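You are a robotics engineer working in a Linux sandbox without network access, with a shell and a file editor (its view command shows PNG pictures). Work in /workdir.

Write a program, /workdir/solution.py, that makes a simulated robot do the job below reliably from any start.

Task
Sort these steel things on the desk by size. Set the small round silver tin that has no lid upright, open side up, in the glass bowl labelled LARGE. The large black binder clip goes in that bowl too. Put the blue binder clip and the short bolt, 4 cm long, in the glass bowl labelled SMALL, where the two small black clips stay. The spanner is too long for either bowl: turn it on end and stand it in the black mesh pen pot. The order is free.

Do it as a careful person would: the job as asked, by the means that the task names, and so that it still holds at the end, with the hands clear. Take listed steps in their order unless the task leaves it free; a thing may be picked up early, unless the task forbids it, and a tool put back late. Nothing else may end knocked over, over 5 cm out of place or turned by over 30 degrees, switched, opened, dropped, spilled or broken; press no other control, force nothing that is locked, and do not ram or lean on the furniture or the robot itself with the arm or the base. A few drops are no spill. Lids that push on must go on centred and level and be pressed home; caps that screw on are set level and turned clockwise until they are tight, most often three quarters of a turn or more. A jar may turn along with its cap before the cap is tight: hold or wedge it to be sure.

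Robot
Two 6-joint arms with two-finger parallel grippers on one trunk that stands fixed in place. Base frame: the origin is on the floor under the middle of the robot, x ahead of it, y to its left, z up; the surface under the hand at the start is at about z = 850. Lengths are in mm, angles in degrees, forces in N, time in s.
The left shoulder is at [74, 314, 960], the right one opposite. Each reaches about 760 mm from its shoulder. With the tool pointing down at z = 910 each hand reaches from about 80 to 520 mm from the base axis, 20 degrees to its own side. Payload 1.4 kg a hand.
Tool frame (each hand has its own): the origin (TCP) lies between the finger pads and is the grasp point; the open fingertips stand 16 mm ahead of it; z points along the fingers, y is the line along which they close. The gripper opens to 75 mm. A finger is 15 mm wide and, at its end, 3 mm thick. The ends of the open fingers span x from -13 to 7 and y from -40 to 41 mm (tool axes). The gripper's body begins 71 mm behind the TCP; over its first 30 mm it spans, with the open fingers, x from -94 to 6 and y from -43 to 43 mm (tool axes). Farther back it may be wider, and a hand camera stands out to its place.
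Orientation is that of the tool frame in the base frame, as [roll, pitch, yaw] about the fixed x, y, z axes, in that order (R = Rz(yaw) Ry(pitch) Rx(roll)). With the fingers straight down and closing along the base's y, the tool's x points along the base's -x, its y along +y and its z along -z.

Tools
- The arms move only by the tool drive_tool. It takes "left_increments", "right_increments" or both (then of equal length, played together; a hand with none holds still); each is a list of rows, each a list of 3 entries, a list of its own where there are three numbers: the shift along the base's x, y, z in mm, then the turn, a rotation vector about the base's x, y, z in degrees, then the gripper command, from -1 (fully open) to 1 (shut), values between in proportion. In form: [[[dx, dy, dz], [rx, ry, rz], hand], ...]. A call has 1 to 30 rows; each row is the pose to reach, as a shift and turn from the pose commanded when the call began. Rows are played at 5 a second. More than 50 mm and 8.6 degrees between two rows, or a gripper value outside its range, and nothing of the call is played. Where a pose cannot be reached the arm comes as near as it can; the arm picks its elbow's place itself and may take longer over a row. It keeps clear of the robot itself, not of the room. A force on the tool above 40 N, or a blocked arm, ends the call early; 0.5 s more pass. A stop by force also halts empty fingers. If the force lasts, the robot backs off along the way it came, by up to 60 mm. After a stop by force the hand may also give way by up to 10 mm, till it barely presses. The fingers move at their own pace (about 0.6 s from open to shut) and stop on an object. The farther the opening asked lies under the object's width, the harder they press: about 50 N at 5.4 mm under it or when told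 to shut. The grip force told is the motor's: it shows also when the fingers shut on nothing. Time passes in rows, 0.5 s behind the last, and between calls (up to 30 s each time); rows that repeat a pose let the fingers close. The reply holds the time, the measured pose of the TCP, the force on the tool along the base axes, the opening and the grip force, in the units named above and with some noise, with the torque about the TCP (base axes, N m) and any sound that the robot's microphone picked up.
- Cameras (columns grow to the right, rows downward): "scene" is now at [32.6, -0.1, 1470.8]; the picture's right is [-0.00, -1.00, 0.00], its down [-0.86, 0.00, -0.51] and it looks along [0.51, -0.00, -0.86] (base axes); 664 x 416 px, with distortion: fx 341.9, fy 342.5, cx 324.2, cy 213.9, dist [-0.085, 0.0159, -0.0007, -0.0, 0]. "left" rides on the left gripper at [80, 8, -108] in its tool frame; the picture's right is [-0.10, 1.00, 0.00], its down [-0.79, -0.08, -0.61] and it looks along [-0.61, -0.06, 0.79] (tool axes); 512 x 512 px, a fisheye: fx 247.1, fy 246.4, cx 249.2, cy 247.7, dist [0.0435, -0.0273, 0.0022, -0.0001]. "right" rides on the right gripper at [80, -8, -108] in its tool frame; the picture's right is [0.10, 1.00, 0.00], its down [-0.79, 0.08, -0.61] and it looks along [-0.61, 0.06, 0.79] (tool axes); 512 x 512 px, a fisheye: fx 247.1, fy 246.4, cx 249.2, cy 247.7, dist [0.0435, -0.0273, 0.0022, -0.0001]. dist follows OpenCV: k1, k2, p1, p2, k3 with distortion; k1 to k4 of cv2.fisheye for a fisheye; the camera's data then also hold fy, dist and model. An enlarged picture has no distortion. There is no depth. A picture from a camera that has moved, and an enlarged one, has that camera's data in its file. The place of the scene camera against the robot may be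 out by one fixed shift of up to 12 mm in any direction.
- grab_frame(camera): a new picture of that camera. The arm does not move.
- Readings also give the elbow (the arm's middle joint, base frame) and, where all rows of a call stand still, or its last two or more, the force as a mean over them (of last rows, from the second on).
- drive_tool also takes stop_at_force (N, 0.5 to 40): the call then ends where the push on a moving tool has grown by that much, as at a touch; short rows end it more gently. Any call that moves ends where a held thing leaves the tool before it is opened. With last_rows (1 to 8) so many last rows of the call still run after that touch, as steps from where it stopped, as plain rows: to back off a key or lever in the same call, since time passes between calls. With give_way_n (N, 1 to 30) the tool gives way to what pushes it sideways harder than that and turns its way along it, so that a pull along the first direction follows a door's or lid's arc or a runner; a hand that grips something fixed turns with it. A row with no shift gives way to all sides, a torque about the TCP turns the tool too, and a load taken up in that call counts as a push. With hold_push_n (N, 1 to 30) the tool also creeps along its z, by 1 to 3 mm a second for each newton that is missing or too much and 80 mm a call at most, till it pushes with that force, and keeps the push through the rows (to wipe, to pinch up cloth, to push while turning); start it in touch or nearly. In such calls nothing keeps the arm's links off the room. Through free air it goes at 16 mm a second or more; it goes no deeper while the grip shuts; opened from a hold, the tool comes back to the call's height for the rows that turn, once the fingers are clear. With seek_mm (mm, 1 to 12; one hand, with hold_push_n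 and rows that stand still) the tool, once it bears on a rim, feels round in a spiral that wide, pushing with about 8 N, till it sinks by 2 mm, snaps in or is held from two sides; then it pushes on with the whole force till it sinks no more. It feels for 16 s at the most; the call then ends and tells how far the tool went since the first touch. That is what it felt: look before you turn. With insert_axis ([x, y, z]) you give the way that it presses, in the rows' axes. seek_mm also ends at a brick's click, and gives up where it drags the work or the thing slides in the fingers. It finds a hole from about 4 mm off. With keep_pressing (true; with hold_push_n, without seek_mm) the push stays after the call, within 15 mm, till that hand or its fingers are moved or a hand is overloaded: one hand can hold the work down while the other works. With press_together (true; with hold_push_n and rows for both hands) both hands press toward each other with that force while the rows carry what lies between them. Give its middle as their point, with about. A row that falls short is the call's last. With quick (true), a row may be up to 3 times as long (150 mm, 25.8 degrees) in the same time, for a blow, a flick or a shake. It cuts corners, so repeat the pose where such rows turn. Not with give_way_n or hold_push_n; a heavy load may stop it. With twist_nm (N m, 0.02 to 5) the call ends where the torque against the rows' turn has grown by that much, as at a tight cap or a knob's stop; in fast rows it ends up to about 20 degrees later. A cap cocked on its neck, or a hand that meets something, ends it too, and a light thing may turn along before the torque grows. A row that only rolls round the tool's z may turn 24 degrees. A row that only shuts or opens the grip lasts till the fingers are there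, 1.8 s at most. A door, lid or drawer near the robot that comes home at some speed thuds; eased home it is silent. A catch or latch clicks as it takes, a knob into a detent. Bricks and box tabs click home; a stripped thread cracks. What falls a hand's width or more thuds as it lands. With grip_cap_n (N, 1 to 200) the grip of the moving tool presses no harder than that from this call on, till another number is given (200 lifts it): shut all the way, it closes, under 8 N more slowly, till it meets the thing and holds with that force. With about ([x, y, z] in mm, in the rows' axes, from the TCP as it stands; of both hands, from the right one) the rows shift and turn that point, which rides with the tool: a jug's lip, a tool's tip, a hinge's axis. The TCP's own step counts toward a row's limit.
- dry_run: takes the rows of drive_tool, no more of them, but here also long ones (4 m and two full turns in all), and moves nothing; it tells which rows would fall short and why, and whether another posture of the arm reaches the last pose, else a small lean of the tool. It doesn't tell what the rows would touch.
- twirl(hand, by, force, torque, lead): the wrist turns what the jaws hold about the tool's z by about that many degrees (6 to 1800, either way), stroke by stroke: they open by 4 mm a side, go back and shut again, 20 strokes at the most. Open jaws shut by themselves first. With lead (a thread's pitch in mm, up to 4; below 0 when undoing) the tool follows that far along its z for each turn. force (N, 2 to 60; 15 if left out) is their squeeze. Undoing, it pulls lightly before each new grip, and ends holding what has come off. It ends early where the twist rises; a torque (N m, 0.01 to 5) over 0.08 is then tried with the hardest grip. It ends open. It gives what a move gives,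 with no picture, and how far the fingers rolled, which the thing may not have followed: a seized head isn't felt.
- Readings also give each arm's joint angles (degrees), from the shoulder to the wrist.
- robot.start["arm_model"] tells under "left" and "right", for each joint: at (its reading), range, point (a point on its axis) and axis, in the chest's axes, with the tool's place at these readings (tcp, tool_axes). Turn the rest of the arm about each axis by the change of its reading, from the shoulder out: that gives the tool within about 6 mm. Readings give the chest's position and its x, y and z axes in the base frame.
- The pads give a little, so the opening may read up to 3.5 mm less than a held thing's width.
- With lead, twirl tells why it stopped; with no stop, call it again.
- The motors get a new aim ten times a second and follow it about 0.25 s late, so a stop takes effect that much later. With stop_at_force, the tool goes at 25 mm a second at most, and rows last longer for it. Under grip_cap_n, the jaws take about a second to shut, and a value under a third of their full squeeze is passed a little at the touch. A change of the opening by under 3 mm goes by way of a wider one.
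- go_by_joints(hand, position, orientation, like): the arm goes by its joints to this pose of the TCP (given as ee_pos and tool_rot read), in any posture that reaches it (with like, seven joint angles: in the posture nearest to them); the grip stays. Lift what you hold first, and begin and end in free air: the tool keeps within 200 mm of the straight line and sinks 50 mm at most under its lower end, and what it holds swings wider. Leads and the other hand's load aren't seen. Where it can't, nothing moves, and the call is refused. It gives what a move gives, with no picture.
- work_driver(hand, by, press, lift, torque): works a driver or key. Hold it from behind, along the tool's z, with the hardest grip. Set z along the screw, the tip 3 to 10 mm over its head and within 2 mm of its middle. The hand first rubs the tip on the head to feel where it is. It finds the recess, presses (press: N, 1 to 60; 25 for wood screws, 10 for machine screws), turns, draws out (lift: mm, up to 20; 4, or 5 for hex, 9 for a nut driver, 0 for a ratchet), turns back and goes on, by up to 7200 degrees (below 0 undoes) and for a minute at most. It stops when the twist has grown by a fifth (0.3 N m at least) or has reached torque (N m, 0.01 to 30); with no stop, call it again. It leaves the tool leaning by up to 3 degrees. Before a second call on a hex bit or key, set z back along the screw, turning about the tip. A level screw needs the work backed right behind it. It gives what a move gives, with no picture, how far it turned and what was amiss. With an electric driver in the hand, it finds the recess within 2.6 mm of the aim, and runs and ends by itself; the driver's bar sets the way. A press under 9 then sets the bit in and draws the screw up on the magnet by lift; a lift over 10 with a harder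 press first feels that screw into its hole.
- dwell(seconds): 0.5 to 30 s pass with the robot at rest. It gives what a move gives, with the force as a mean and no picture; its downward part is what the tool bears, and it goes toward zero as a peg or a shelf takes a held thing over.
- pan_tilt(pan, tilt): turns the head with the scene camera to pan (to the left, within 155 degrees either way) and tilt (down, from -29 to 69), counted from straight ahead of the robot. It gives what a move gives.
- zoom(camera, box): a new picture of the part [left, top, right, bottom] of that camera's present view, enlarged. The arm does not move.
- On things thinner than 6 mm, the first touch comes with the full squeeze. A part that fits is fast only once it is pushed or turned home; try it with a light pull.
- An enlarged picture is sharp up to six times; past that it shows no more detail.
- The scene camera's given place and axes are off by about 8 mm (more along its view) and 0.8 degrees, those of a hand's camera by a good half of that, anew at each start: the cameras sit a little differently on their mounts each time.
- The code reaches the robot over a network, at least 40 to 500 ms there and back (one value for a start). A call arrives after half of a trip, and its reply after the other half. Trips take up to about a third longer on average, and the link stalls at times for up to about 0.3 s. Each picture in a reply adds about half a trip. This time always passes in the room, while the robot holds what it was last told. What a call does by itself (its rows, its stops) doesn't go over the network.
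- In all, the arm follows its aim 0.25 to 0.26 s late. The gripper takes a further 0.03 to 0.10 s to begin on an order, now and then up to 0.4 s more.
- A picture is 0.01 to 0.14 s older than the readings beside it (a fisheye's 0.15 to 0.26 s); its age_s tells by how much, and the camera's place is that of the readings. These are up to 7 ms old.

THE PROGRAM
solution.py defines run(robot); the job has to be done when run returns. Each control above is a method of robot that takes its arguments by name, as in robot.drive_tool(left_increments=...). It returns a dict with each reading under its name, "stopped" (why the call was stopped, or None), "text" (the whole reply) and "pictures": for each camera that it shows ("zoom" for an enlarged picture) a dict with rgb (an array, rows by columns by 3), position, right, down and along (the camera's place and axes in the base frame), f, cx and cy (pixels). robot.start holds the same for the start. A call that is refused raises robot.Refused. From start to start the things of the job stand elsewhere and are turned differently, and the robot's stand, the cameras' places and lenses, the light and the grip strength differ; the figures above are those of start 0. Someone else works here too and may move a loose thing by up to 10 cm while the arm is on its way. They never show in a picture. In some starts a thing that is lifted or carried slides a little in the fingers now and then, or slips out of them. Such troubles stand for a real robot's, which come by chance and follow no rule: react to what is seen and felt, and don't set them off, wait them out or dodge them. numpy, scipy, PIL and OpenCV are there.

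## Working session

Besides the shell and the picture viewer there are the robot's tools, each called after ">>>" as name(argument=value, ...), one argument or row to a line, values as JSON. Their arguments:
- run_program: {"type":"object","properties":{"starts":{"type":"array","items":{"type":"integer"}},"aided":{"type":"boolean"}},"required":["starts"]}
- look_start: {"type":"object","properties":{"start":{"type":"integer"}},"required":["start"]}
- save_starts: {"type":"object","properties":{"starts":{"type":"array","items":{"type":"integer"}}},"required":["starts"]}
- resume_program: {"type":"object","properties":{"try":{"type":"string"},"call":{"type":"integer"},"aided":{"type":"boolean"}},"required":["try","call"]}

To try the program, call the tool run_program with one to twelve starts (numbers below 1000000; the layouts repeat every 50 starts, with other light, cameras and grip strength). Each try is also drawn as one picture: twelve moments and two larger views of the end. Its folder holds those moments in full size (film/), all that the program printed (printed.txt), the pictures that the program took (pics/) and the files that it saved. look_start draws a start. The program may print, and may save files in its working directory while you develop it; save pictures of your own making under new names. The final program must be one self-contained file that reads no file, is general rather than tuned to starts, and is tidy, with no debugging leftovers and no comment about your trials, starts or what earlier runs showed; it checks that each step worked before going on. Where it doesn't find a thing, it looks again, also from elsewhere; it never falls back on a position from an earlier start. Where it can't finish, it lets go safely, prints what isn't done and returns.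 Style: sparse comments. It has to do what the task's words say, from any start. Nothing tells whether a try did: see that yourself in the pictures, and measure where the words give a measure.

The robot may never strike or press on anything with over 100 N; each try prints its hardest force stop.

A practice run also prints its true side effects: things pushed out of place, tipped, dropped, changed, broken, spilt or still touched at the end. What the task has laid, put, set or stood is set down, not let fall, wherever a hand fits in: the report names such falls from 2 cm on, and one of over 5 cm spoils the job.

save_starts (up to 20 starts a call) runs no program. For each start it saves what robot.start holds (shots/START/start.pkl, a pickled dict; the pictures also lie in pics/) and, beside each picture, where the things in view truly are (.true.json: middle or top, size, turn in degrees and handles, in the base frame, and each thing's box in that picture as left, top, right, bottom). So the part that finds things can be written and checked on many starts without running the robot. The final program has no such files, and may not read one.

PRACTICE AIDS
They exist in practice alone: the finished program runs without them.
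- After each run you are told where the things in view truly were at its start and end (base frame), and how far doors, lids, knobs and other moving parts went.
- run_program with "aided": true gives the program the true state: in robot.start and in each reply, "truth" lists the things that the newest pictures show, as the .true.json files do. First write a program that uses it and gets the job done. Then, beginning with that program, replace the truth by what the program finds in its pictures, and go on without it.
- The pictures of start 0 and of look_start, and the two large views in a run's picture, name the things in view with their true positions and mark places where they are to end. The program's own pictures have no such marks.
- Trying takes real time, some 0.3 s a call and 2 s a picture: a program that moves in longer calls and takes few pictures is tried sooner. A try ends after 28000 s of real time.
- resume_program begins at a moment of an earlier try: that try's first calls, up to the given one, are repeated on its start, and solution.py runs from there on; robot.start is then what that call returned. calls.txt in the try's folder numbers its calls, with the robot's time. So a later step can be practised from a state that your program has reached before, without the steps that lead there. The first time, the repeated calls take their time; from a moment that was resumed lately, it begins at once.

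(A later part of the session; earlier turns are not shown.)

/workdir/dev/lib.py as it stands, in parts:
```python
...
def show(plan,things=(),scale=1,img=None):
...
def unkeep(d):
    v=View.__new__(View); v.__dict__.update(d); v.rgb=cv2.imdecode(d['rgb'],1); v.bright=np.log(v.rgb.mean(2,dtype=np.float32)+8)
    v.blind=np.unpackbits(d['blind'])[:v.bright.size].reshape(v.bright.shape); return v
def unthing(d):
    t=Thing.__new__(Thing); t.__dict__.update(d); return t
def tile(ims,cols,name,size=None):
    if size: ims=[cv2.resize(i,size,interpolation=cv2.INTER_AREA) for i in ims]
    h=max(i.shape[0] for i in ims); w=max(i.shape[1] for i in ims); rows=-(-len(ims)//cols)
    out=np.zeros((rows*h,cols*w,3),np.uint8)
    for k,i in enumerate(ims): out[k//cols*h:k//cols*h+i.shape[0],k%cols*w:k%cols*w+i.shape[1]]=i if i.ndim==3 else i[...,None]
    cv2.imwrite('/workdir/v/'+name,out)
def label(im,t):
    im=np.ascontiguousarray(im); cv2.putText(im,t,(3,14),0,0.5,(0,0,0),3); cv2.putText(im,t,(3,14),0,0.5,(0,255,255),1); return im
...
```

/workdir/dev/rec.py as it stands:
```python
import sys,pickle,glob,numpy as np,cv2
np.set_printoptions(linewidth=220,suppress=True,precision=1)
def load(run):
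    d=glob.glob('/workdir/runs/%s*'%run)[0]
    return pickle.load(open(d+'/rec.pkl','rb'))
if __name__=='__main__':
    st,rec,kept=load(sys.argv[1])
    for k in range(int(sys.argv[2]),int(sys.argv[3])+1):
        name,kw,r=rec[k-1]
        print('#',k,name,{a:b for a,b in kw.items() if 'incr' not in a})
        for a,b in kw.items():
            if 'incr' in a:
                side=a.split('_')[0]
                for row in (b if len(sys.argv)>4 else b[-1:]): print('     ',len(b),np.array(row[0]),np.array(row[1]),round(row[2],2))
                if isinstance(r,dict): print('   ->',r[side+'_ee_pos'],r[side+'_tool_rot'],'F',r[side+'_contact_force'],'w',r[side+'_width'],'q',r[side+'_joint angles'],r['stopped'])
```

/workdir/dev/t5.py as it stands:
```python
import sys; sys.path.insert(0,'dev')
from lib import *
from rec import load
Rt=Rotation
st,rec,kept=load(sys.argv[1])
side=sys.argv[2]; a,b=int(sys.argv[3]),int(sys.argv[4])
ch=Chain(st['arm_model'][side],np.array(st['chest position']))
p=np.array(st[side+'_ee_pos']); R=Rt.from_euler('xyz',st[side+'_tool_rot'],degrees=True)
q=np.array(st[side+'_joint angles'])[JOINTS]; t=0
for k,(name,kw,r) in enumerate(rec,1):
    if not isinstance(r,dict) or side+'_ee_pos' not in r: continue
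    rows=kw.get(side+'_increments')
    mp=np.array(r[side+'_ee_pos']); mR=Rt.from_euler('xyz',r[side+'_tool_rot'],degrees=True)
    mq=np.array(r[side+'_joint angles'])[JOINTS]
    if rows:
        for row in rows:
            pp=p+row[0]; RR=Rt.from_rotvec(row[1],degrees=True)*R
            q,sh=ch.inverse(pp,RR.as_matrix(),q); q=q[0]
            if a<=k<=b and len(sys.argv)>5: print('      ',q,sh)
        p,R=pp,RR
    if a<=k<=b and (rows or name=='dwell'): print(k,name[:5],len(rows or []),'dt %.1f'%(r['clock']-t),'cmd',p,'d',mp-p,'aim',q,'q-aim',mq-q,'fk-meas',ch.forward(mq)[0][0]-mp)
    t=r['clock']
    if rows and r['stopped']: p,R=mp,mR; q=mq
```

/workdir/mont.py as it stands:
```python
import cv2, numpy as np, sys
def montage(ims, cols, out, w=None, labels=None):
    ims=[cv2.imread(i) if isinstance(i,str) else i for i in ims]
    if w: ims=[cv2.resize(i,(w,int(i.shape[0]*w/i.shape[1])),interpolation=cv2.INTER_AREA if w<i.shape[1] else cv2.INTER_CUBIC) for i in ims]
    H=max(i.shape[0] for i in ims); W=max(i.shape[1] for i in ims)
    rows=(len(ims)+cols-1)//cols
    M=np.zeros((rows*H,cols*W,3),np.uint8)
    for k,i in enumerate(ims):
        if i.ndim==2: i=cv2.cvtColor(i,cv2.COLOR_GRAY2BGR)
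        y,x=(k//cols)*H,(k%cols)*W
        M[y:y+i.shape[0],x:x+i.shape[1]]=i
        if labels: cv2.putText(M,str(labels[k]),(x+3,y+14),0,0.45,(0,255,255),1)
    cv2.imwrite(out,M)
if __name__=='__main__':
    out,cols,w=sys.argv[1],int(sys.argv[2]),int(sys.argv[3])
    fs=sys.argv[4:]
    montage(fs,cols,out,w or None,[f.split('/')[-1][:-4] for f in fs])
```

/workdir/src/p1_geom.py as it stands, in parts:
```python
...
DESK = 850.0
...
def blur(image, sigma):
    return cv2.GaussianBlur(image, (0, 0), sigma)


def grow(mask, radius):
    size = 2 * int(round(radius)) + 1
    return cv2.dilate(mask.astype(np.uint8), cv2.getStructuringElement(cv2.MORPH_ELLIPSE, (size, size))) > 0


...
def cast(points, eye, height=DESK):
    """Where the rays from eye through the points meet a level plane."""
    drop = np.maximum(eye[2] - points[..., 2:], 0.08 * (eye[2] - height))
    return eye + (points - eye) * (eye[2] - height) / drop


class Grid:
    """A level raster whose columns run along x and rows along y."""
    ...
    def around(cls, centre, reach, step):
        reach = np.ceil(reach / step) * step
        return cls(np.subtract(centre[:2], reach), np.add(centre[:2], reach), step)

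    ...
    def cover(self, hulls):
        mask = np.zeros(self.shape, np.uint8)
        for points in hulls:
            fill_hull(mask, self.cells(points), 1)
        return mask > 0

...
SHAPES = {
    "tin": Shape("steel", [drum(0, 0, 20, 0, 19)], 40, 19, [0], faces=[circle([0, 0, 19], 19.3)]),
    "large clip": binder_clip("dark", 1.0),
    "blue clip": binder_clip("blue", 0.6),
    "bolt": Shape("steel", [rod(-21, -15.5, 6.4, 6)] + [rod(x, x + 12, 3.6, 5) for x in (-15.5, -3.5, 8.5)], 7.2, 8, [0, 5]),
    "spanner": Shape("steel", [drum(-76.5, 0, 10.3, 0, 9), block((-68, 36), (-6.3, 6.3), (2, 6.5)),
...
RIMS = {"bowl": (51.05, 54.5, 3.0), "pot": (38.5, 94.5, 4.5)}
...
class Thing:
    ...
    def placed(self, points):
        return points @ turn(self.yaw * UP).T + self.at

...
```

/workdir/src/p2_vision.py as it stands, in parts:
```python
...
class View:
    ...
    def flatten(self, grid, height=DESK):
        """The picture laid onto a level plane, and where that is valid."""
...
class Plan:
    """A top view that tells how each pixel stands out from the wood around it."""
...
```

View /workdir/v/b.png

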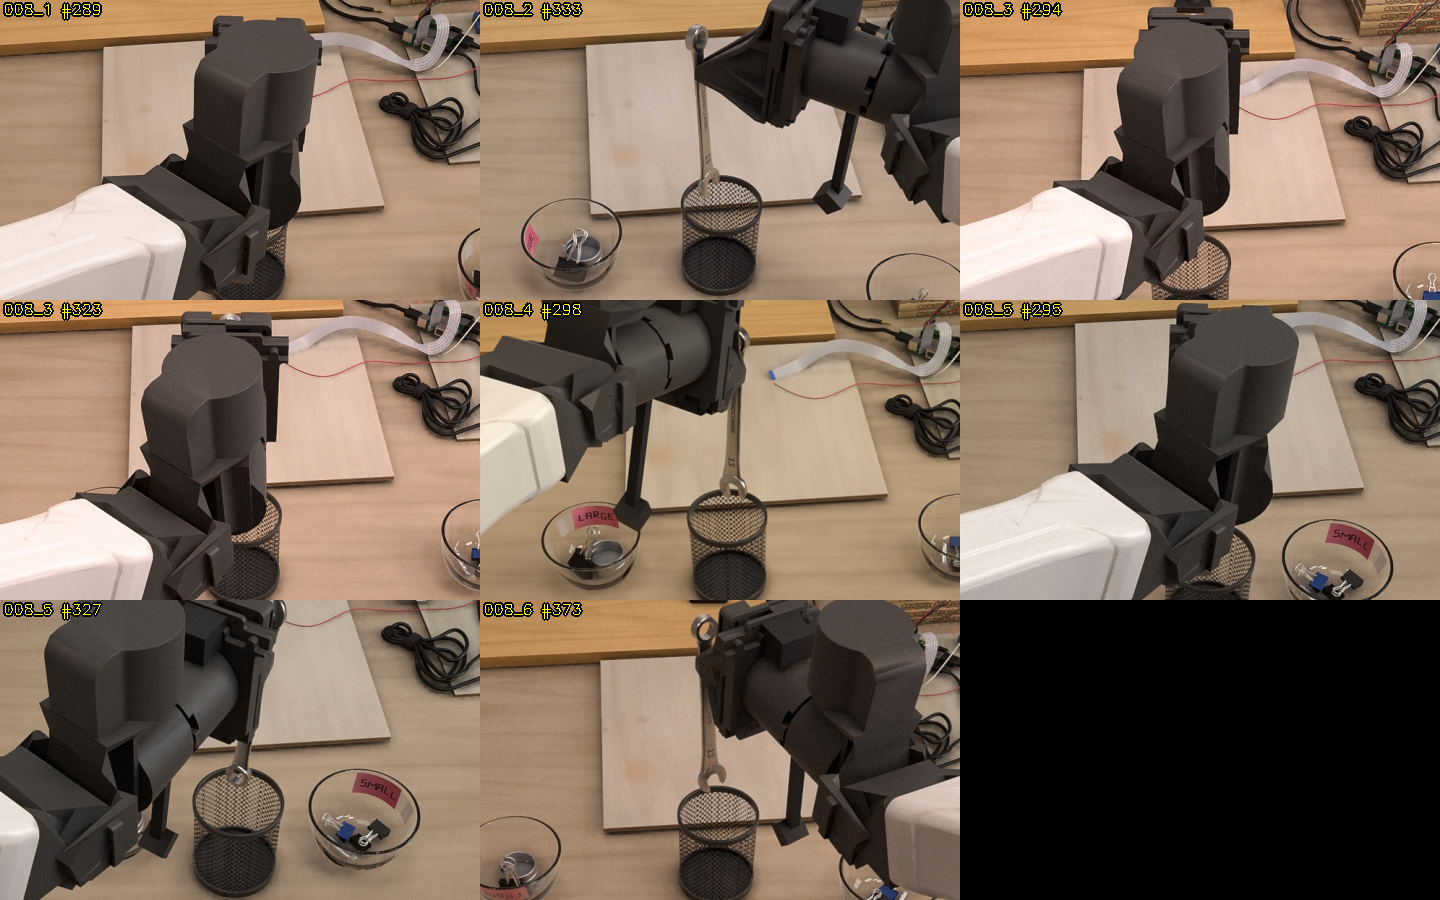

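View /workdir/v/a.png

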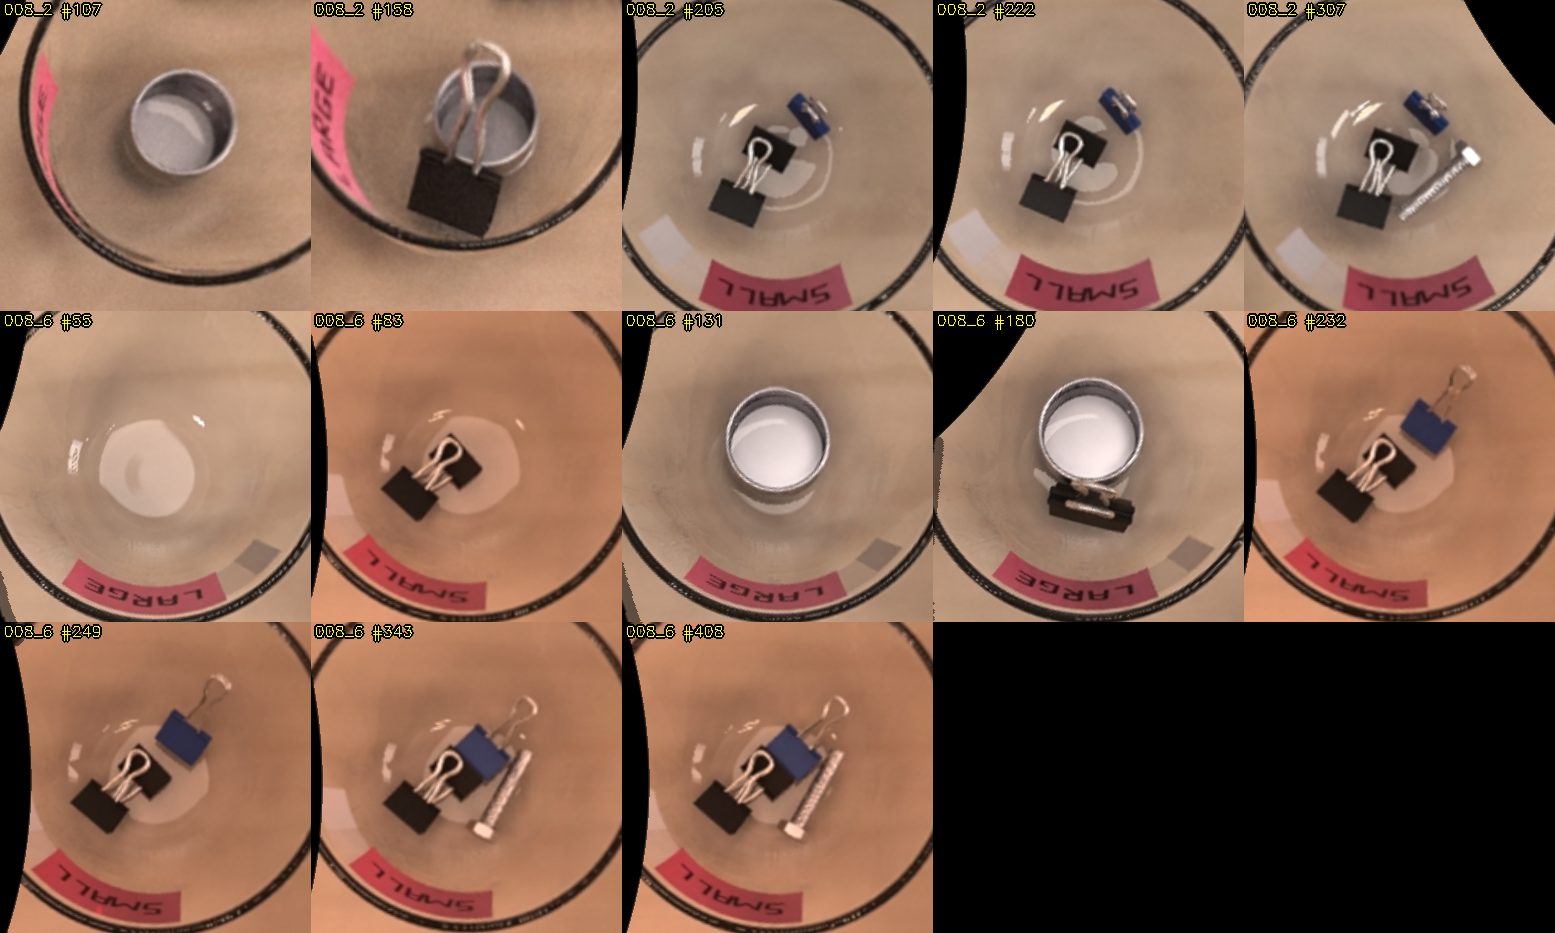

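```bash
cd /workdir; sed -n '/^#179/,/^#205/p;/^#277/,/^#307/p' runs/008_start2/dev.txt | grep -v refit | cut -c1-130; python3 dev/t5.py 008_start2 right 193 204 | cut -c1-170;  python3 dev/t5.py 008_start2 right 295 306 | cut -c1-170; grep -h -e ' rest' runs/008_start*/dev.txt | tr -d '[]' | awk '{n++; a+=$3*$3; b+=$4*$4; c+=$5*$5} END{print n, sqrt(a/n), sqrt(b/n), sqrt(c/n)}'
```

```text
#179    width 18.5
#185    look right 0.82 [-1.8  1.4  0.3] [ 0.1 -0.6  0.2]
#185          rest [-0.4  0.7  0.8]
#185    rim right [ 0.6 -0.3] 0.88 0.86
#187           lower 15.0 14.2 -5.5 [-0.8 -0.2 54.8] [-0.2  0.1 -0.1]
#188           lower 15.0 10.4 -4.6 [ 1.9 -2.  44.4] [ 0.1 -0.7 -0.3]
#189           lower 15.0 8.6 -0.0 [ 0.7 -0.7 35.8] [ 0.2 -0.7 -0.4]
#190           lower 15.0 13.5 6.4 [ 0.9 -0.1 22.3] [ 0.1 -0.3 -0.3]
#191           lower 9.8 9.4 7.9 [-1.8 -0.3 12.9] [-0.  -0.1  0.1]
#192           lower 4.1 7.4 8.3 [-3.2 -0.7  5.5] [0.  0.8 0.1]
#193           lower 2.0 0.5 5.1 [ 0.  -0.   4.9] [0.  0.3 0. ]
#194           lower 2.0 4.3 6.6 [0.4 0.9 0.7] [-0.  -0.1  0.2]
#194    set c12 ypr(-40 32 0) o25 gap8 [  3.    8.5   8.5  15.6 -15.6] 0.7 [0.4 0.9 0.7] [-0.  -0.1  0.2] 18.5
#205    look right 0.89 [ 2.   0.6 -0.5] [ 0.5  0.7 -0.2]
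#277    width 5.5
#282    look right 0.72 [-0.9 -1.1  1.7] [-0.  -0.1 -0.1]
#282          rest [-0.5 -0.7  0.7]
#282    rim right [ 0.1 -0.5] 0.84 0.9
#283           lower 15.0 13.0 2.6 [ 0.   0.2 64.4] [ 0.3 -0.6  0.1]
#284           lower 15.0 17.6 4.6 [-0.4 -0.3 46.9] [-0.2  0.4  0.1]
#285           lower 15.0 15.7 2.0 [-0.1  0.4 31.1] [-0.2  0.5  0.1]
#286           lower 15.0 18.9 1.2 [-0.6  0.2 12.2] [ 0.   0.4 -0.2]
#287           lower 3.7 4.1 -2.7 [-0.6  1.2  8. ] [ 0.2 -0.  -0.1]
#288           lower 2.0 2.7 -3.1 [0.  0.8 5.3] [ 0.1 -0.1 -0.1]
#289           lower 2.0 -0.2 -3.8 [-0.5  0.4  5.5] [ 0.1  0.  -0.2]
#290           lower 2.0 0.4 -1.5 [0.4 0.3 5.1] [ 0.2 -0.   0.2]
#291           lower 2.0 3.2 0.1 [0.1 0.1 1.9] [ 0.2 -0.   0.2]
#292           lower 1.9 -0.8 -1.1 [ 0.  -0.4  2.7] [-0.1 -0.3 -0.2]
#293           lower 2.0 0.4 1.7 [-0.2 -0.   2.3] [-0.2 -0.2 -0.2]
#294           lower 2.0 0.6 3.3 [ 0.1 -0.6  1.7] [-0.1  0.   0.3]
#295           lower 1.7 0.4 4.8 [ 0.5 -0.5  1.3] [-0.2 -0.1  0.2]
#296    set c15 ypr(-60 32 -10) o13 gap6 [  0.2   8.1   8.1  -9.9 -24. ] 0.9 [ 0.4 -0.2  0.9] [-0.2 -0.1  0.2] 5.5
#307    look right 0.82 [ 2.4  6.4 -0.5] [-0.6  0.4  0.2]
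193 drive 1 dt 1.0 cmd [ 542.6 -239.5  875.8] d [-1.6 -0.4  6.6] aim [ 13.3  38.7  78.7  41.9 118.4  43.8] q-aim [-0.1 -0.8 -0.3  1.  -0.3 -0.1] fk-meas [ 0.2 -0.2  0.2]
194 drive 1 dt 0.9 cmd [ 542.5 -239.5  873.8] d [-1.   0.5  4.3] aim [ 13.4  38.6  79.5  41.  118.6  43.8] q-aim [ 0.  -0.6 -0.1  0.5 -0.3 -0. ] fk-meas [ 0.   0.2 -0. ]
195 drive 1 dt 1.2 cmd [ 542.5 -239.5  873.8] d [-1.1  0.8  4.1] aim [ 13.4  38.6  79.5  41.  118.6  43.8] q-aim [ 0.  -0.6 -0.1  0.5 -0.3 -0.1] fk-meas [ 0.1 -0.2  0.2]
196 drive 1 dt 0.9 cmd [ 542.3 -239.5  879.7] d [-1.5  0.1 -1.6] aim [ 13.4  38.2  78.7  42.2 118.6  43.8] q-aim [ 0.  -0.2  0.6 -0.4 -0.3 -0.1] fk-meas [-0.   0.4  0.2]
197 drive 2 dt 1.2 cmd [ 542.6 -238.9  889.7] d [-2.   0.4 -4. ] aim [ 13.4  37.6  77.3  43.9 118.6  43.9] q-aim [-0.   0.4  0.3  0.1 -0.3 -0.2] fk-meas [-0.2 -0.6 -0.6]
198 drive 2 dt 1.1 cmd [ 542.9 -239.2  903.7] d [ -3.   -0.6 -12.4] aim [ 13.4  36.5  76.1  45.7 118.5  43.9] q-aim [-0.1  1.3  0.4 -0.2 -0.2 -0.2] fk-meas [ 0.2 -0.3 -0.
199 drive 7 dt 2.1 cmd [ 538.9 -240.   948.4] d [-0.3 -0.7 -9.3] aim [ 13.3  36.4  65.8  57.7 118.2  43.7] q-aim [-0.1  1.   0.3 -0.3  0.1 -0. ] fk-meas [-0.  -0.6 -0.5]
200 drive 1 dt 1.4 cmd [ 538.9 -240.   948.4] d [-0.4 -0.6 -8.8] aim [ 13.3  36.4  65.8  57.7 118.2  43.7] q-aim [-0.   0.9  0.3 -0.2  0.1 -0. ] fk-meas [-0.4  0.1 -0.3]
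201 drive 7 dt 2.2 cmd [ 537.1 -240.9 1004.4] d [-1.  -0.2  3.1] aim [ 13.3  39.9  46.9  74.  118.3  43.6] q-aim [ 0.  -0.5  0.   0.1 -0.  -0. ] fk-meas [0.  0.  0.4]
202 drive 13 dt 3.3 cmd [ 522.6 -305.2  998.5] d [0.3 1.2 1.1] aim [-5.3 40.1 46.1 86.7 92.2 90.7] q-aim [ 0.2 -0.2 -0.1 -0.2  0.2 -0.2] fk-meas [ 0.4 -0.3  0.6]
203 drive 8 dt 2.4 cmd [ 523.2 -306.   909.5] d [0.8 0.8 4.8] aim [-5.1 46.1 55.6 78.4 92.9 90.2] q-aim [-0.1 -0.  -1.   0.9 -0.3  0.2] fk-meas [-0.2 -0.5  0.2]
204 dwell 0 dt 1.2 cmd [ 523.2 -306.   909.5] d [0.7 0.7 3.6] aim [-5.1 46.1 55.6 78.4 92.9 90.2] q-aim [-0.1 -0.  -0.8  0.7 -0.3  0.2] fk-meas [-0.  -0.4  0.5]
295 drive 1 dt 0.9 cmd [ 517.8 -250.7  875.3] d [1.4 2.4 6. ] aim [ 14.7  50.2  58.8  71.4 127.4  66.9] q-aim [ 0.2 -0.7 -0.3  0.  -0.5 -0.2] fk-meas [0.1 0.6 0.1]
296 drive 1 dt 1.0 cmd [ 518.5 -251.3  883.2] d [ 0.6  3.3 -2.3] aim [ 14.8  49.4  58.5  71.8 127.8  66.9] q-aim [ 0.1 -0.   0.2 -0.5 -0.8 -0.1] fk-meas [ 0.  -0.   0.6]
297 drive 1 dt 1.4 cmd [ 518.5 -251.3  883.2] d [ 0.8  2.8 -2.2] aim [ 14.8  49.4  58.5  71.8 127.8  66.9] q-aim [ 0.1 -0.   0.2 -0.6 -0.6 -0.1] fk-meas [0.4 0.1 0.7]
298 drive 1 dt 1.0 cmd [ 518.3 -251.4  889.1] d [-2.1  1.8 -6.9] aim [ 14.8  49.3  57.4  73.1 127.8  66.9] q-aim [ 0.1  0.1  1.1 -0.9 -0.6 -0.1] fk-meas [0.4 0.3 0.6]
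299 drive 2 dt 1.1 cmd [ 520.9 -250.4  899.1] d [-2.3  1.3 -5.4] aim [ 14.8  49.1  55.4  74.6 127.8  67. ] q-aim [ 0.1  0.5  0.3  0.1 -0.6  0. ] fk-meas [-0.4  0.3 -0.3]
300 drive 2 dt 1.1 cmd [ 521.2 -249.9  913.1] d [-1.6  1.  -7.2] aim [ 14.9  48.7  53.   76.9 127.8  66.8] q-aim [-0.1  0.9 -0.1  0.3 -0.6  0.1] fk-meas [-0.1 -0.4 -0.2]
301 drive 6 dt 2.0 cmd [ 519.2 -249.   949.1] d [-0.5  0.5 -4.2] aim [ 14.9  50.   42.2  86.5 127.2  66.5] q-aim [ 0.   0.2  0.5 -0.2 -0.   0.5] fk-meas [ 0.1 -0.1  0.5]
302 drive 1 dt 1.3 cmd [ 519.2 -249.   949.1] d [ 0.2  0.6 -4.2] aim [ 14.9  50.   42.2  86.5 127.2  66.5] q-aim [ 0.   0.2  0.6 -0.6 -0.   0.2] fk-meas [ 0.4 -0.   0.1]
303 drive 6 dt 2.0 cmd [ 518.8 -248.7 1009. ] d [ 1.   0.2 -8.2] aim [ 15.1  43.1  40.8  86.4 127.3  62.6] q-aim [-0.1  1.2 -0.4  0.4 -0.   0.8] fk-meas [-0.1 -0.3  0.1]
304 drive 28 dt 6.4 cmd [ 488.2 -164.4 1007.3] d [ 1.6 -2.6 -4.8] aim [  24.5   35.4   52.9   86.5   93.7 -100.9] q-aim [-0.3  0.8 -0.2  0.   0.5  0.4] fk-meas [ 0.3 -0.5
305 drive 8 dt 2.3 cmd [ 488.3 -162.8  916.6] d [ 0.6 -0.2  5.7] aim [  24.4   38.6   67.9   73.    92.9 -100.9] q-aim [ 0.  -0.8  0.2 -0.1  0.2  0.1] fk-meas [-0.2  0.  
306 dwell 0 dt 1.2 cmd [ 488.3 -162.8  916.6] d [ 0.6 -0.2  5.6] aim [  24.4   38.6   67.9   73.    92.9 -100.9] q-aim [ 0.  -0.8  0.2 -0.1  0.2  0.2] fk-meas [-0.3 -0.  
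188 0.554095 0.844192 0.646142
```

```bash
cd /workdir; cat > dev/t7.py <<'E'
from lib import *
from rec import load
ims=[]
for run,ns in (('008_start6',(232,343)),('008_start2',(107,205))):
  st,rec,kept=load(run)
  for tag,n,dd,th in kept:
    if tag=='inspect' and n in ns:
        v=unkeep(dd); g=Grid.around(th[0]['at'],80,0.5); p=Plan(g,*v.flatten(g,DESK+11),v.eye)
        ims.append(show(p))
        for k in('blue','dark','pink','steel'): ims.append(label(show(p,img=cv2.cvtColor(np.uint8(p.layers[k]*255),cv2.COLOR_GRAY2BGR)),k))
        b=(p.rgb[...,2]-p.rgb[...,0]); i=np.unravel_index(blur(b,3).argmax(),b.shape); print(p.rgb[i],np.median(p.rgb[p.valid],0))
tile(ims,5,'a.png',(280,280))
E
python3 dev/t7.py;  grep -v -e refit -e '   lower' -e search -e ' rest' -e ' near ' runs/008_start6/dev.txt | sed -n '1,36p' | cut -c1-150
```

```text
[48.1 47.5 70.4] [183.1 126.4  93.9]
[64. 61. 87.] [182.5 125.9  93.3]
[0. 0. 0.] [177.5 140.2 114.1]
[37.1 44.9 77.5] [162.6 134.9 112.7]
#13  survey {'left': [560.0, 116.0], 'right': [570.0, -197.0], 'pot': [608.0, -26.0]} {'tin': ([451.0, 223.0], 0, 0.68), 'large clip': ([520.0, 11.0],
#16    look left 0.9 [-15.6  -3.2   5. ] [-3.  -3.   3.6]
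#19    look left 0.86 [-2.9 -5.5 -0.3] [ 0.6 -0.8 -0.1]
#24    look left 0.89 [-0.1 -3.1  0.8] [ 0.2  0.4 -0. ]
#29    look left 0.78 [-0.   0.9  0.1] [0.2 0.1 0. ]
#34    look left 0.83 [-0.3  2.1  0.9] [-0.4 -0.  -0.1]
#34    tips [[1.8, 1.5], [1.5, 3.5]]
#39    look left 0.67 [-0.5 -2.4 -0.4] [0.1 0.  0.1]
#39    rim left [0. 0.] 0.0 0.69
#39 !! Looking again: the rim of a bowl is not where it was.
#51  survey {'left': [596.0, 188.0], 'right': [570.0, -197.0], 'pot': [608.0, -26.0]} {'tin': ([451.0, 223.0], 0, 0.69), 'large clip': ([520.0, 11.0],
#55    look left 0.83 [-0.9  2.3  0.2] [-0.2 -0.2 -0.5]
#55    rim left [-0.4 -0.3] 1.0 0.76
#55    inspect left {'tin': 0.3, 'large clip': 0.0, 'blue clip': 0.0, 'bolt': 0.0} [0.2 0.2 0. ]
#60    look right 0.93 [-9.9  7.6  6.2] [ 1.  -1.6 -2.4]
#63    look right 0.87 [-4.2  2.7 -0.3] [-0.   0.   0.5]
#68    look right 0.89 [-1.8  3.6 -2.6] [-0.1 -0.7 -0.1]
#73    look right 0.84 [0.7 0.  2. ] [ 0.1  0.4 -0. ]
#78    look right 0.9 [1.4 0.1 1.2] [0.1 0.3 0.1]
#78    tips [[1.8, 2.3], [0.5, 2.0]]
#83    look right 0.82 [ 1.5 -0.5 -0.2] [ 0.2  0.1 -0.5]
#83    rim right [-0.2 -0.1] 1.0 0.79
#83    inspect right {'tin': 0.28, 'large clip': 370.0, 'blue clip': 0.0, 'bolt': 161.5} [0.2 0.2 0. ]
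#83  pick tin left c2 ypr(45 32 0) o60 -> c20 ypr(5 32 0) o46 gap4 [ 1.8 25.  25.  10.5  0. ]
#90    look left 0.87 [ 0.3  0.1 -4.5] [ 0.  -1.1 -0.1]
#90    seen [-0.5 -2. ] 0.0 0.6 1.0
#99    down 0.8 [-0.4  0.2  0.8] [ 0.1  0.4 -0.2]
#100    width 39.4
#105    look left 0.84 [-1.5 -2.5  1.8] [ 0.2 -0.2  0.1]
#105    rim left [-0.2  0. ] 0.96 0.8
#120    set c20 ypr(5 32 0) o46 gap4 [ 1.8 25.  25.  10.5  0. ] -2.1 [ 0.4 -0.9 -2.1] [-0.2  0.1  0. ] 39.4
#131    look left 0.82 [-3.6  1.3 -1.4] [-0.5 -0.7  0.1]
#131    rim left [ 0.1 -0.1] 1.0 0.76
#131    inspect left {'tin': 0.72, 'large clip': 0.0, 'blue clip': 0.0, 'bolt': 609.0} [9.5 0.5 6.5]
#131  pick large clip left c4 ypr(-80 40 0) o52 -> c70 ypr(-0 32 0) o38 gap4 [ 22.4   0.5   1.5 -22.    0. ]
#137    look left 0.72 [ 1.6  2.6 -1.1] [-0.8 -0.2 -0.3]
```

View /workdir/v/a.png

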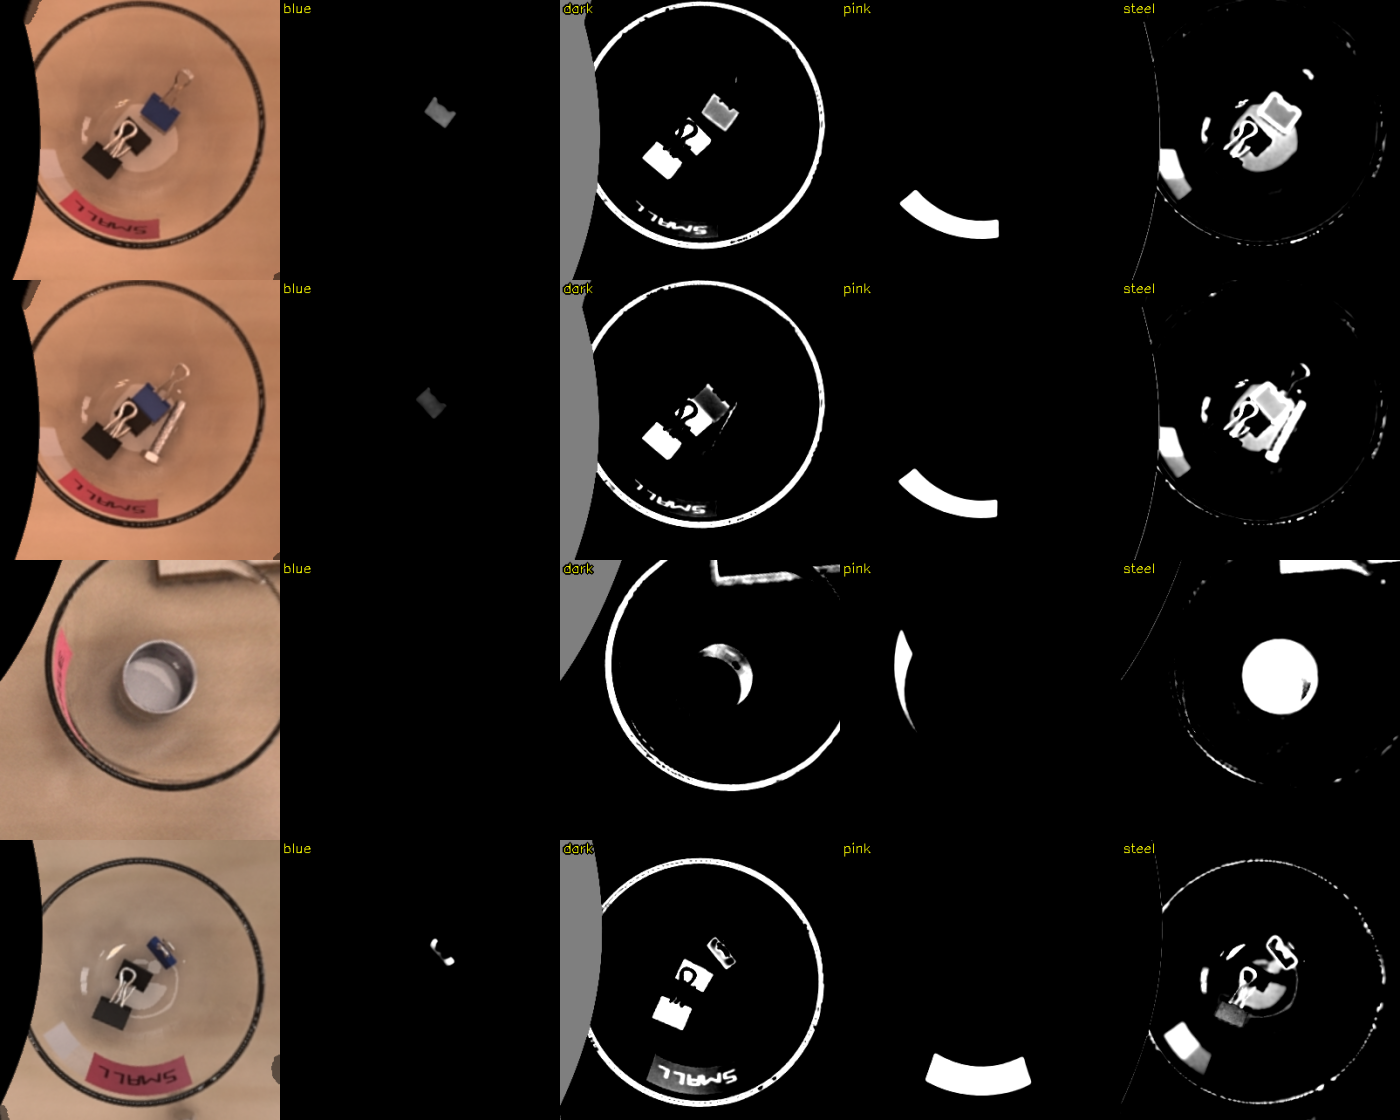

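```bash
cd /workdir; sed -n '/^#142/,/^#154/p' runs/008_start5/dev.txt | grep -v refit | cut -c1-110; cat > dev/t8.py <<'E'
from lib import *
from rec import load
out={}
for s in range(1,7):
  st,rec,kept=load('008_start%d'%s)
  first=True
  for tag,n,dd,th in kept:
    if tag=='hover' or (tag=='survey' and first):
        first&=tag!='survey'
        v=unkeep(dd)
        for t in th:
            t=unthing(t)
            if t.kind in RIMS: continue
            g=Grid.around(t.at,t.reach+30,0.7); rgb,valid=v.flatten(g); lg=np.log(rgb+6)
            m=g.cover(cast(t.placed(h),v.eye) for h in SHAPES[t.kind].parts); w=valid&~grow(m,10)
            c=blur(lg[...,2]-lg[...,0],0.9); c-=np.median(c[w]); b=blur(lg[...,2]-lg[...,1],0.9); b-=np.median(b[w])
            m&=valid
            if t.kind=='blue clip': m=~grow(~m,2); pc=(20,50)
            else: pc=(90,99)
            out.setdefault(t.kind,[]).append((s,tag[0],*np.percentile(c[m],pc).round(2).tolist(),*np.percentile(b[m],pc).round(2).tolist()))
for k,v in out.items():
    print(k); print('   ','; '.join('%d%s %.2f %.2f|%.2f %.2f'%x for x in v))
E
python3 dev/t8.py
```

```text
#142    look left 0.78 [-0.4  0.7  0. ] [-0.3 -0.   0.2]
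#142          rest [-0.   0.3  0.5]
#142    rim left [-0.1  0. ] 0.95 0.63
#144           lower 15.0 25.0 2.9 [-0.9 -0.4 32.5] [ 0.7  1.4 -0.1]
#145           lower 15.0 14.2 -7.1 [-0.2 -0.7 18.3] [ 0.2  0.1 -0.3]
#146           lower 7.4 8.7 -6.4 [-0.7  0.2  9.6] [ 0.  -0.4 -0.3]
#147           lower 2.1 -3.7 -7.8 [-0.4  0.3 13.3] [-0.1 -0.5 -0. ]
#148           lower 3 -1.3 -2.0 [ 0.3  0.3 14.5] [-0.3 -0.4  0.2]
#149           lower 3 1.9 2.2 [ 0.5 -0.8 12.6] [-0.1 -0.3  0.1]
#150           lower 4.0 2.1 3.3 [ 1.4 -1.  10.5] [-0.2 -0.4  0.2]
#151           lower 2.7 0.7 5.1 [1.  0.2 9.8] [-0.  -0.1 -0.1]
#152           lower 2.3 8.2 7.1 [-2.7  1.3  1.6] [ 0.4  0.6 -0.2]
#153           lower 1.6 -0.6 1.1 [ 1.4 -0.7  2.2] [-0.1 -0.3 -0.1]
#154           lower 2.0 7.6 3.2 [-1.3  0.9 -5.5] [ 0.2  0.4 -0.1]
tin
    1s 0.35 0.38|0.22 0.23; 1h 0.29 0.30|0.18 0.20; 2s 0.36 0.38|0.22 0.23; 2h 0.35 0.38|0.22 0.25; 3s 0.35 0.38|0.22 0.23; 3h 0.31 0.33|0.20 0.22; 4s 0.35 0.38|0.22 0.23; 4h 0.35 0.38|0.22 0.23; 5s 0.37 0.39|0.22 0.23; 5h 0.33 0.35|0.21 0.22; 6s 0.33 0.36|0.21 0.22; 6h 0.38 0.40|0.23 0.24
large clip
    1s 0.13 0.24|0.09 0.13; 1h 0.21 0.24|0.12 0.14; 2s 0.14 0.16|0.08 0.10; 2h 0.16 0.19|0.10 0.12; 3s 0.17 0.22|0.11 0.12; 3h 0.17 0.23|0.10 0.13; 4s 0.16 0.24|0.10 0.14; 4h 0.12 0.20|0.08 0.12; 5s 0.18 0.21|0.12 0.14; 5h 0.20 0.22|0.12 0.14; 6s 0.20 0.26|0.12 0.15; 6h 0.19 0.22|0.10 0.11
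blue clip
    1s 0.91 1.06|0.61 0.67; 1h 0.85 1.09|0.57 0.69; 2s 0.96 1.15|0.63 0.71; 2h 0.94 1.21|0.63 0.73; 3s 0.71 1.18|0.52 0.73; 3h 0.69 0.78|0.47 0.52; 4s 0.92 1.15|0.60 0.71; 4h 0.60 0.90|0.42 0.59; 5s 0.81 0.98|0.55 0.63; 5h 0.97 1.11|0.63 0.70; 6s 0.75 1.10|0.54 0.71; 6h 0.87 1.24|0.59 0.75
spanner
    1s 0.33 0.36|0.18 0.20; 1h 0.31 0.34|0.17 0.19; 2s 0.26 0.30|0.13 0.15; 2h 0.36 0.37|0.18 0.18; 3s 0.26 0.35|0.13 0.16; 3h 0.34 0.35|0.17 0.18; 4s 0.28 0.33|0.15 0.18; 4h 0.39 0.40|0.21 0.21; 4h 0.34 0.36|0.20 0.21; 4h 0.34 0.36|0.19 0.21; 5s 0.31 0.34|0.17 0.19; 5h 0.29 0.31|0.15 0.16; 6s 0.31 0.33|0.16 0.18; 6h 0.48 0.52|0.18 0.18
bolt
    1s 0.25 0.27|0.14 0.15; 1h 0.22 0.25|0.13 0.14; 2s 0.28 0.30|0.16 0.16; 2h 0.29 0.32|0.16 0.17; 3s 0.26 0.27|0.14 0.14; 3h 0.27 0.30|0.16 0.18; 4s 0.27 0.29|0.16 0.17; 4h 0.27 0.29|0.15 0.16; 5s 0.26 0.28|0.15 0.16; 5h 0.22 0.27|0.12 0.14; 6s 0.25 0.27|0.14 0.15; 6h 0.27 0.32|0.16 0.18
```

```bash
cd /workdir; python3 dev/t5.py 008_start5 left 140 158 | cut -c1-150; python3 dev/t5.py 008_start3 left 135 149 | cut -c1-150
```

```text
140 drive 12 dt 3.0 cmd [531.5 102.5 954.1] d [-1.2  1.7  3.1] aim [ 25.5  47.8  43.3  71.3  86.1 -54.7] q-aim [-0.3 -1.2  1.5 -0.7 -0.3  0.5] fk-meas
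141 dwell 0 dt 1.0 cmd [531.5 102.5 954.1] d [-1.2  1.7  3.2] aim [ 25.5  47.8  43.3  71.3  86.1 -54.7] q-aim [-0.2 -1.2  1.5 -0.7 -0.3  0.5] fk-meas 
143 drive 2 dt 1.5 cmd [532.5 100.7 954. ] d [0.1 1.3 3. ] aim [ 25.7  49.7  39.7  73.7  86.3 -55.2] q-aim [-0.2 -0.6  0.4 -0.3 -0.3  0.5] fk-meas [-0
144 drive 5 dt 1.6 cmd [531.6 101.  939.2] d [-0.7  0.7 -7.3] aim [ 25.8  47.8  46.6  68.6  86.5 -55.1] q-aim [-0.2  1.3 -1.   0.9 -0.4  0.3] fk-meas 
145 drive 6 dt 1.8 cmd [532.7 101.3 924.3] d [-0.8 -0.  -6.5] aim [ 25.7  45.2  55.   61.3  86.5 -55.1] q-aim [-0.1  1.4 -1.4  1.2 -0.3  0.1] fk-meas 
146 drive 2 dt 0.9 cmd [533. 102. 917.] d [-1.4  0.1 -7.9] aim [ 25.6  45.   57.   59.3  86.4 -54.8] q-aim [ 0.   0.6  0.5 -0.2 -0.2 -0.2] fk-meas [-0
147 drive 1 dt 0.8 cmd [533.6 101.9 914.9] d [-1.8  0.4 -2.1] aim [ 25.5  45.7  56.1  59.9  86.3 -54.5] q-aim [ 0.  -0.1  0.5  0.  -0.1 -0.2] fk-meas 
148 drive 1 dt 0.8 cmd [534.  101.6 911.9] d [-1.5  0.7  2.2] aim [ 25.5  46.4  55.5  60.3  86.1 -54.5] q-aim [-0.1 -0.6  0.6 -0.1 -0.   0. ] fk-meas 
149 drive 1 dt 0.8 cmd [533.7 101.3 908.9] d [-1.  -0.1  3.3] aim [ 25.5  46.9  55.1  60.5  86.2 -54.6] q-aim [ 0.1 -0.6  0.4 -0.   0.   0.1] fk-meas 
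150 drive 1 dt 0.8 cmd [533.2 102.1 904.9] d [ 0.5 -1.1  5.2] aim [ 25.4  47.   55.8  60.1  86.1 -54.8] q-aim [ 0.1 -0.7  0.2 -0.3  0.1  0.3] fk-meas 
151 drive 1 dt 0.8 cmd [531.7 103.1 902.2] d [ 1.6 -0.9  7.2] aim [ 25.4  47.   56.4  59.9  86.  -55. ] q-aim [-0.  -0.6 -0.4  0.1  0.1  0.1] fk-meas 
152 drive 1 dt 0.8 cmd [530.6 102.9 900. ] d [-0.9  0.3  1. ] aim [ 25.5  46.9  57.   59.5  86.  -54.8] q-aim [ 0.  -0.5  0.7 -0.2  0.1  0. ] fk-meas 
153 drive 1 dt 0.7 cmd [533.3 101.6 898.5] d [ 0.5 -0.4  3.3] aim [ 25.4  47.   57.4  58.4  85.9 -54.7] q-aim [ 0.1 -0.4  0.1 -0.1  0.2 -0.1] fk-meas 
154 drive 1 dt 0.8 cmd [531.8 102.3 896.5] d [-0.6  0.5 -2.5] aim [ 25.4  46.8  58.   58.2  85.9 -54.6] q-aim [ 0.1 -0.2  1.  -0.7  0.2 -0.2] fk-meas 
155 drive 1 dt 1.0 cmd [531.8 102.3 896.5] d [-0.9  0.7 -2.2] aim [ 25.4  46.8  58.   58.2  85.9 -54.6] q-aim [ 0.1 -0.2  0.9 -0.6  0.2 -0.2] fk-meas 
156 drive 1 dt 0.8 cmd [531.6 102.4 902.5] d [-0.6 -0.1 -1.3] aim [ 25.4  46.7  56.8  59.5  85.9 -54.6] q-aim [ 0.1 -0.2  0.7 -0.5  0.2 -0.2] fk-meas 
157 drive 2 dt 1.0 cmd [531.1 103.3 912.5] d [-1.5  0.4 -3.7] aim [ 25.4  46.7  54.5  61.9  85.9 -54.7] q-aim [ 0.1 -0.2  1.4 -0.8  0.2 -0.1] fk-meas 
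158 drive 2 dt 0.9 cmd [531.7 102.9 926.6] d [-0.1 -0.2  2. ] aim [ 25.4  47.   50.9  65.1  85.9 -54.7] q-aim [ 0.  -0.6  0.7 -0.5  0.2 -0.1] fk-meas 
136 drive 3 dt 1.7 cmd [572.2 150.4 956.9] d [-0.6 -1.3  3.8] aim [17.6 52.8 34.  68.4 97.7 12.8] q-aim [-0.  -1.5  2.2 -1.5 -0.6 -0.3] fk-meas [ 0.1 
137 drive 3 dt 1.3 cmd [573.3 151.  942.1] d [-1.7 -0.9 -6.3] aim [17.6 52.  39.  64.6 97.9 12.9] q-aim [ 0.   0.7 -0.1  0.3 -0.8 -0.5] fk-meas [-0.1 
138 drive 7 dt 2.1 cmd [574.3 150.5 927.5] d [-1.6 -0.8 -8.1] aim [17.7 48.1 49.9 55.8 98.2 13.1] q-aim [ 0.2  1.1 -0.5  0.5  0.  -0.2] fk-meas [-0.1 
139 drive 2 dt 1.0 cmd [574.3 150.5 920.9] d [-2.1  0.  -7.9] aim [17.4 47.6 52.3 53.6 97.4 12.8] q-aim [ 0.2  1.1 -0.5  0.7  0.1  0. ] fk-meas [ 0.2 
140 drive 1 dt 0.8 cmd [574.8 149.7 918.2] d [-1.2 -0.1 -7.8] aim [17.5 47.4 53.2 52.6 97.2 12.5] q-aim [ 0.1  1.1 -0.4  0.4  0.3  0.1] fk-meas [ 0.3 
141 drive 1 dt 0.9 cmd [573.9 149.7 916.1] d [-1.3  0.5 -6. ] aim [17.5 47.5 53.4 52.6 97.1 12.5] q-aim [ 0.1  0.9 -0.3  0.5  0.3  0.1] fk-meas [-0.2 
142 drive 1 dt 0.8 cmd [574.  149.1 914.1] d [-0.8  0.8 -3.9] aim [17.5 47.8 53.5 52.4 97.  12.5] q-aim [ 0.1  0.6 -0.5  0.5  0.4  0.1] fk-meas [ 0.4 
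143 drive 1 dt 0.8 cmd [573.5 148.9 912.1] d [-0.8  0.8 -5.1] aim [17.5 48.  53.4 52.6 97.  12.5] q-aim [ 0.1  0.5  0.2 -0.1  0.4  0.1] fk-meas [ 0.1 
144 drive 1 dt 0.8 cmd [573.5 148.8 910.1] d [-0.5  0.5 -3.3] aim [17.6 48.2 53.5 52.4 97.  12.4] q-aim [ 0.   0.3  0.1 -0.   0.3  0.2] fk-meas [ 0.1 
145 drive 1 dt 0.9 cmd [573.2 149.2 908.1] d [ 0.1  0.1 -2.8] aim [17.5 48.2 53.8 52.2 97.  12.4] q-aim [ 0.1  0.3  0.1 -0.2  0.3  0.2] fk-meas [ 0.2 
146 drive 1 dt 0.8 cmd [572.6 149.5 906. ] d [-0.1 -0.  -0.8] aim [17.5 48.2 54.4 51.8 97.  12.3] q-aim [ 0.1  0.3 -0.4  0.4  0.3  0.1] fk-meas [-0.1 
147 drive 1 dt 0.8 cmd [572.8 149.7 904. ] d [-0.4 -0.4 -0.3] aim [17.5 48.3 54.6 51.5 97.1 12.5] q-aim [ 0.1  0.2 -0.4  0.5  0.  -0.1] fk-meas [-0.2 
148 drive 1 dt 0.9 cmd [573.1 150.  902.8] d [-1.2 -0.7 -3.2] aim [17.5 48.3 54.9 51.2 97.3 12.6] q-aim [ 0.2  0.3  0.2 -0.1  0.1 -0. ] fk-meas [ 0.2 
149 drive 1 dt 1.0 cmd [573.1 150.  902.8] d [-1.4 -0.5 -4.1] aim [17.5 48.3 54.9 51.2 97.3 12.6] q-aim [ 0.2  0.3  0.3 -0.1  0.1 -0.1] fk-meas [ 0.  
```

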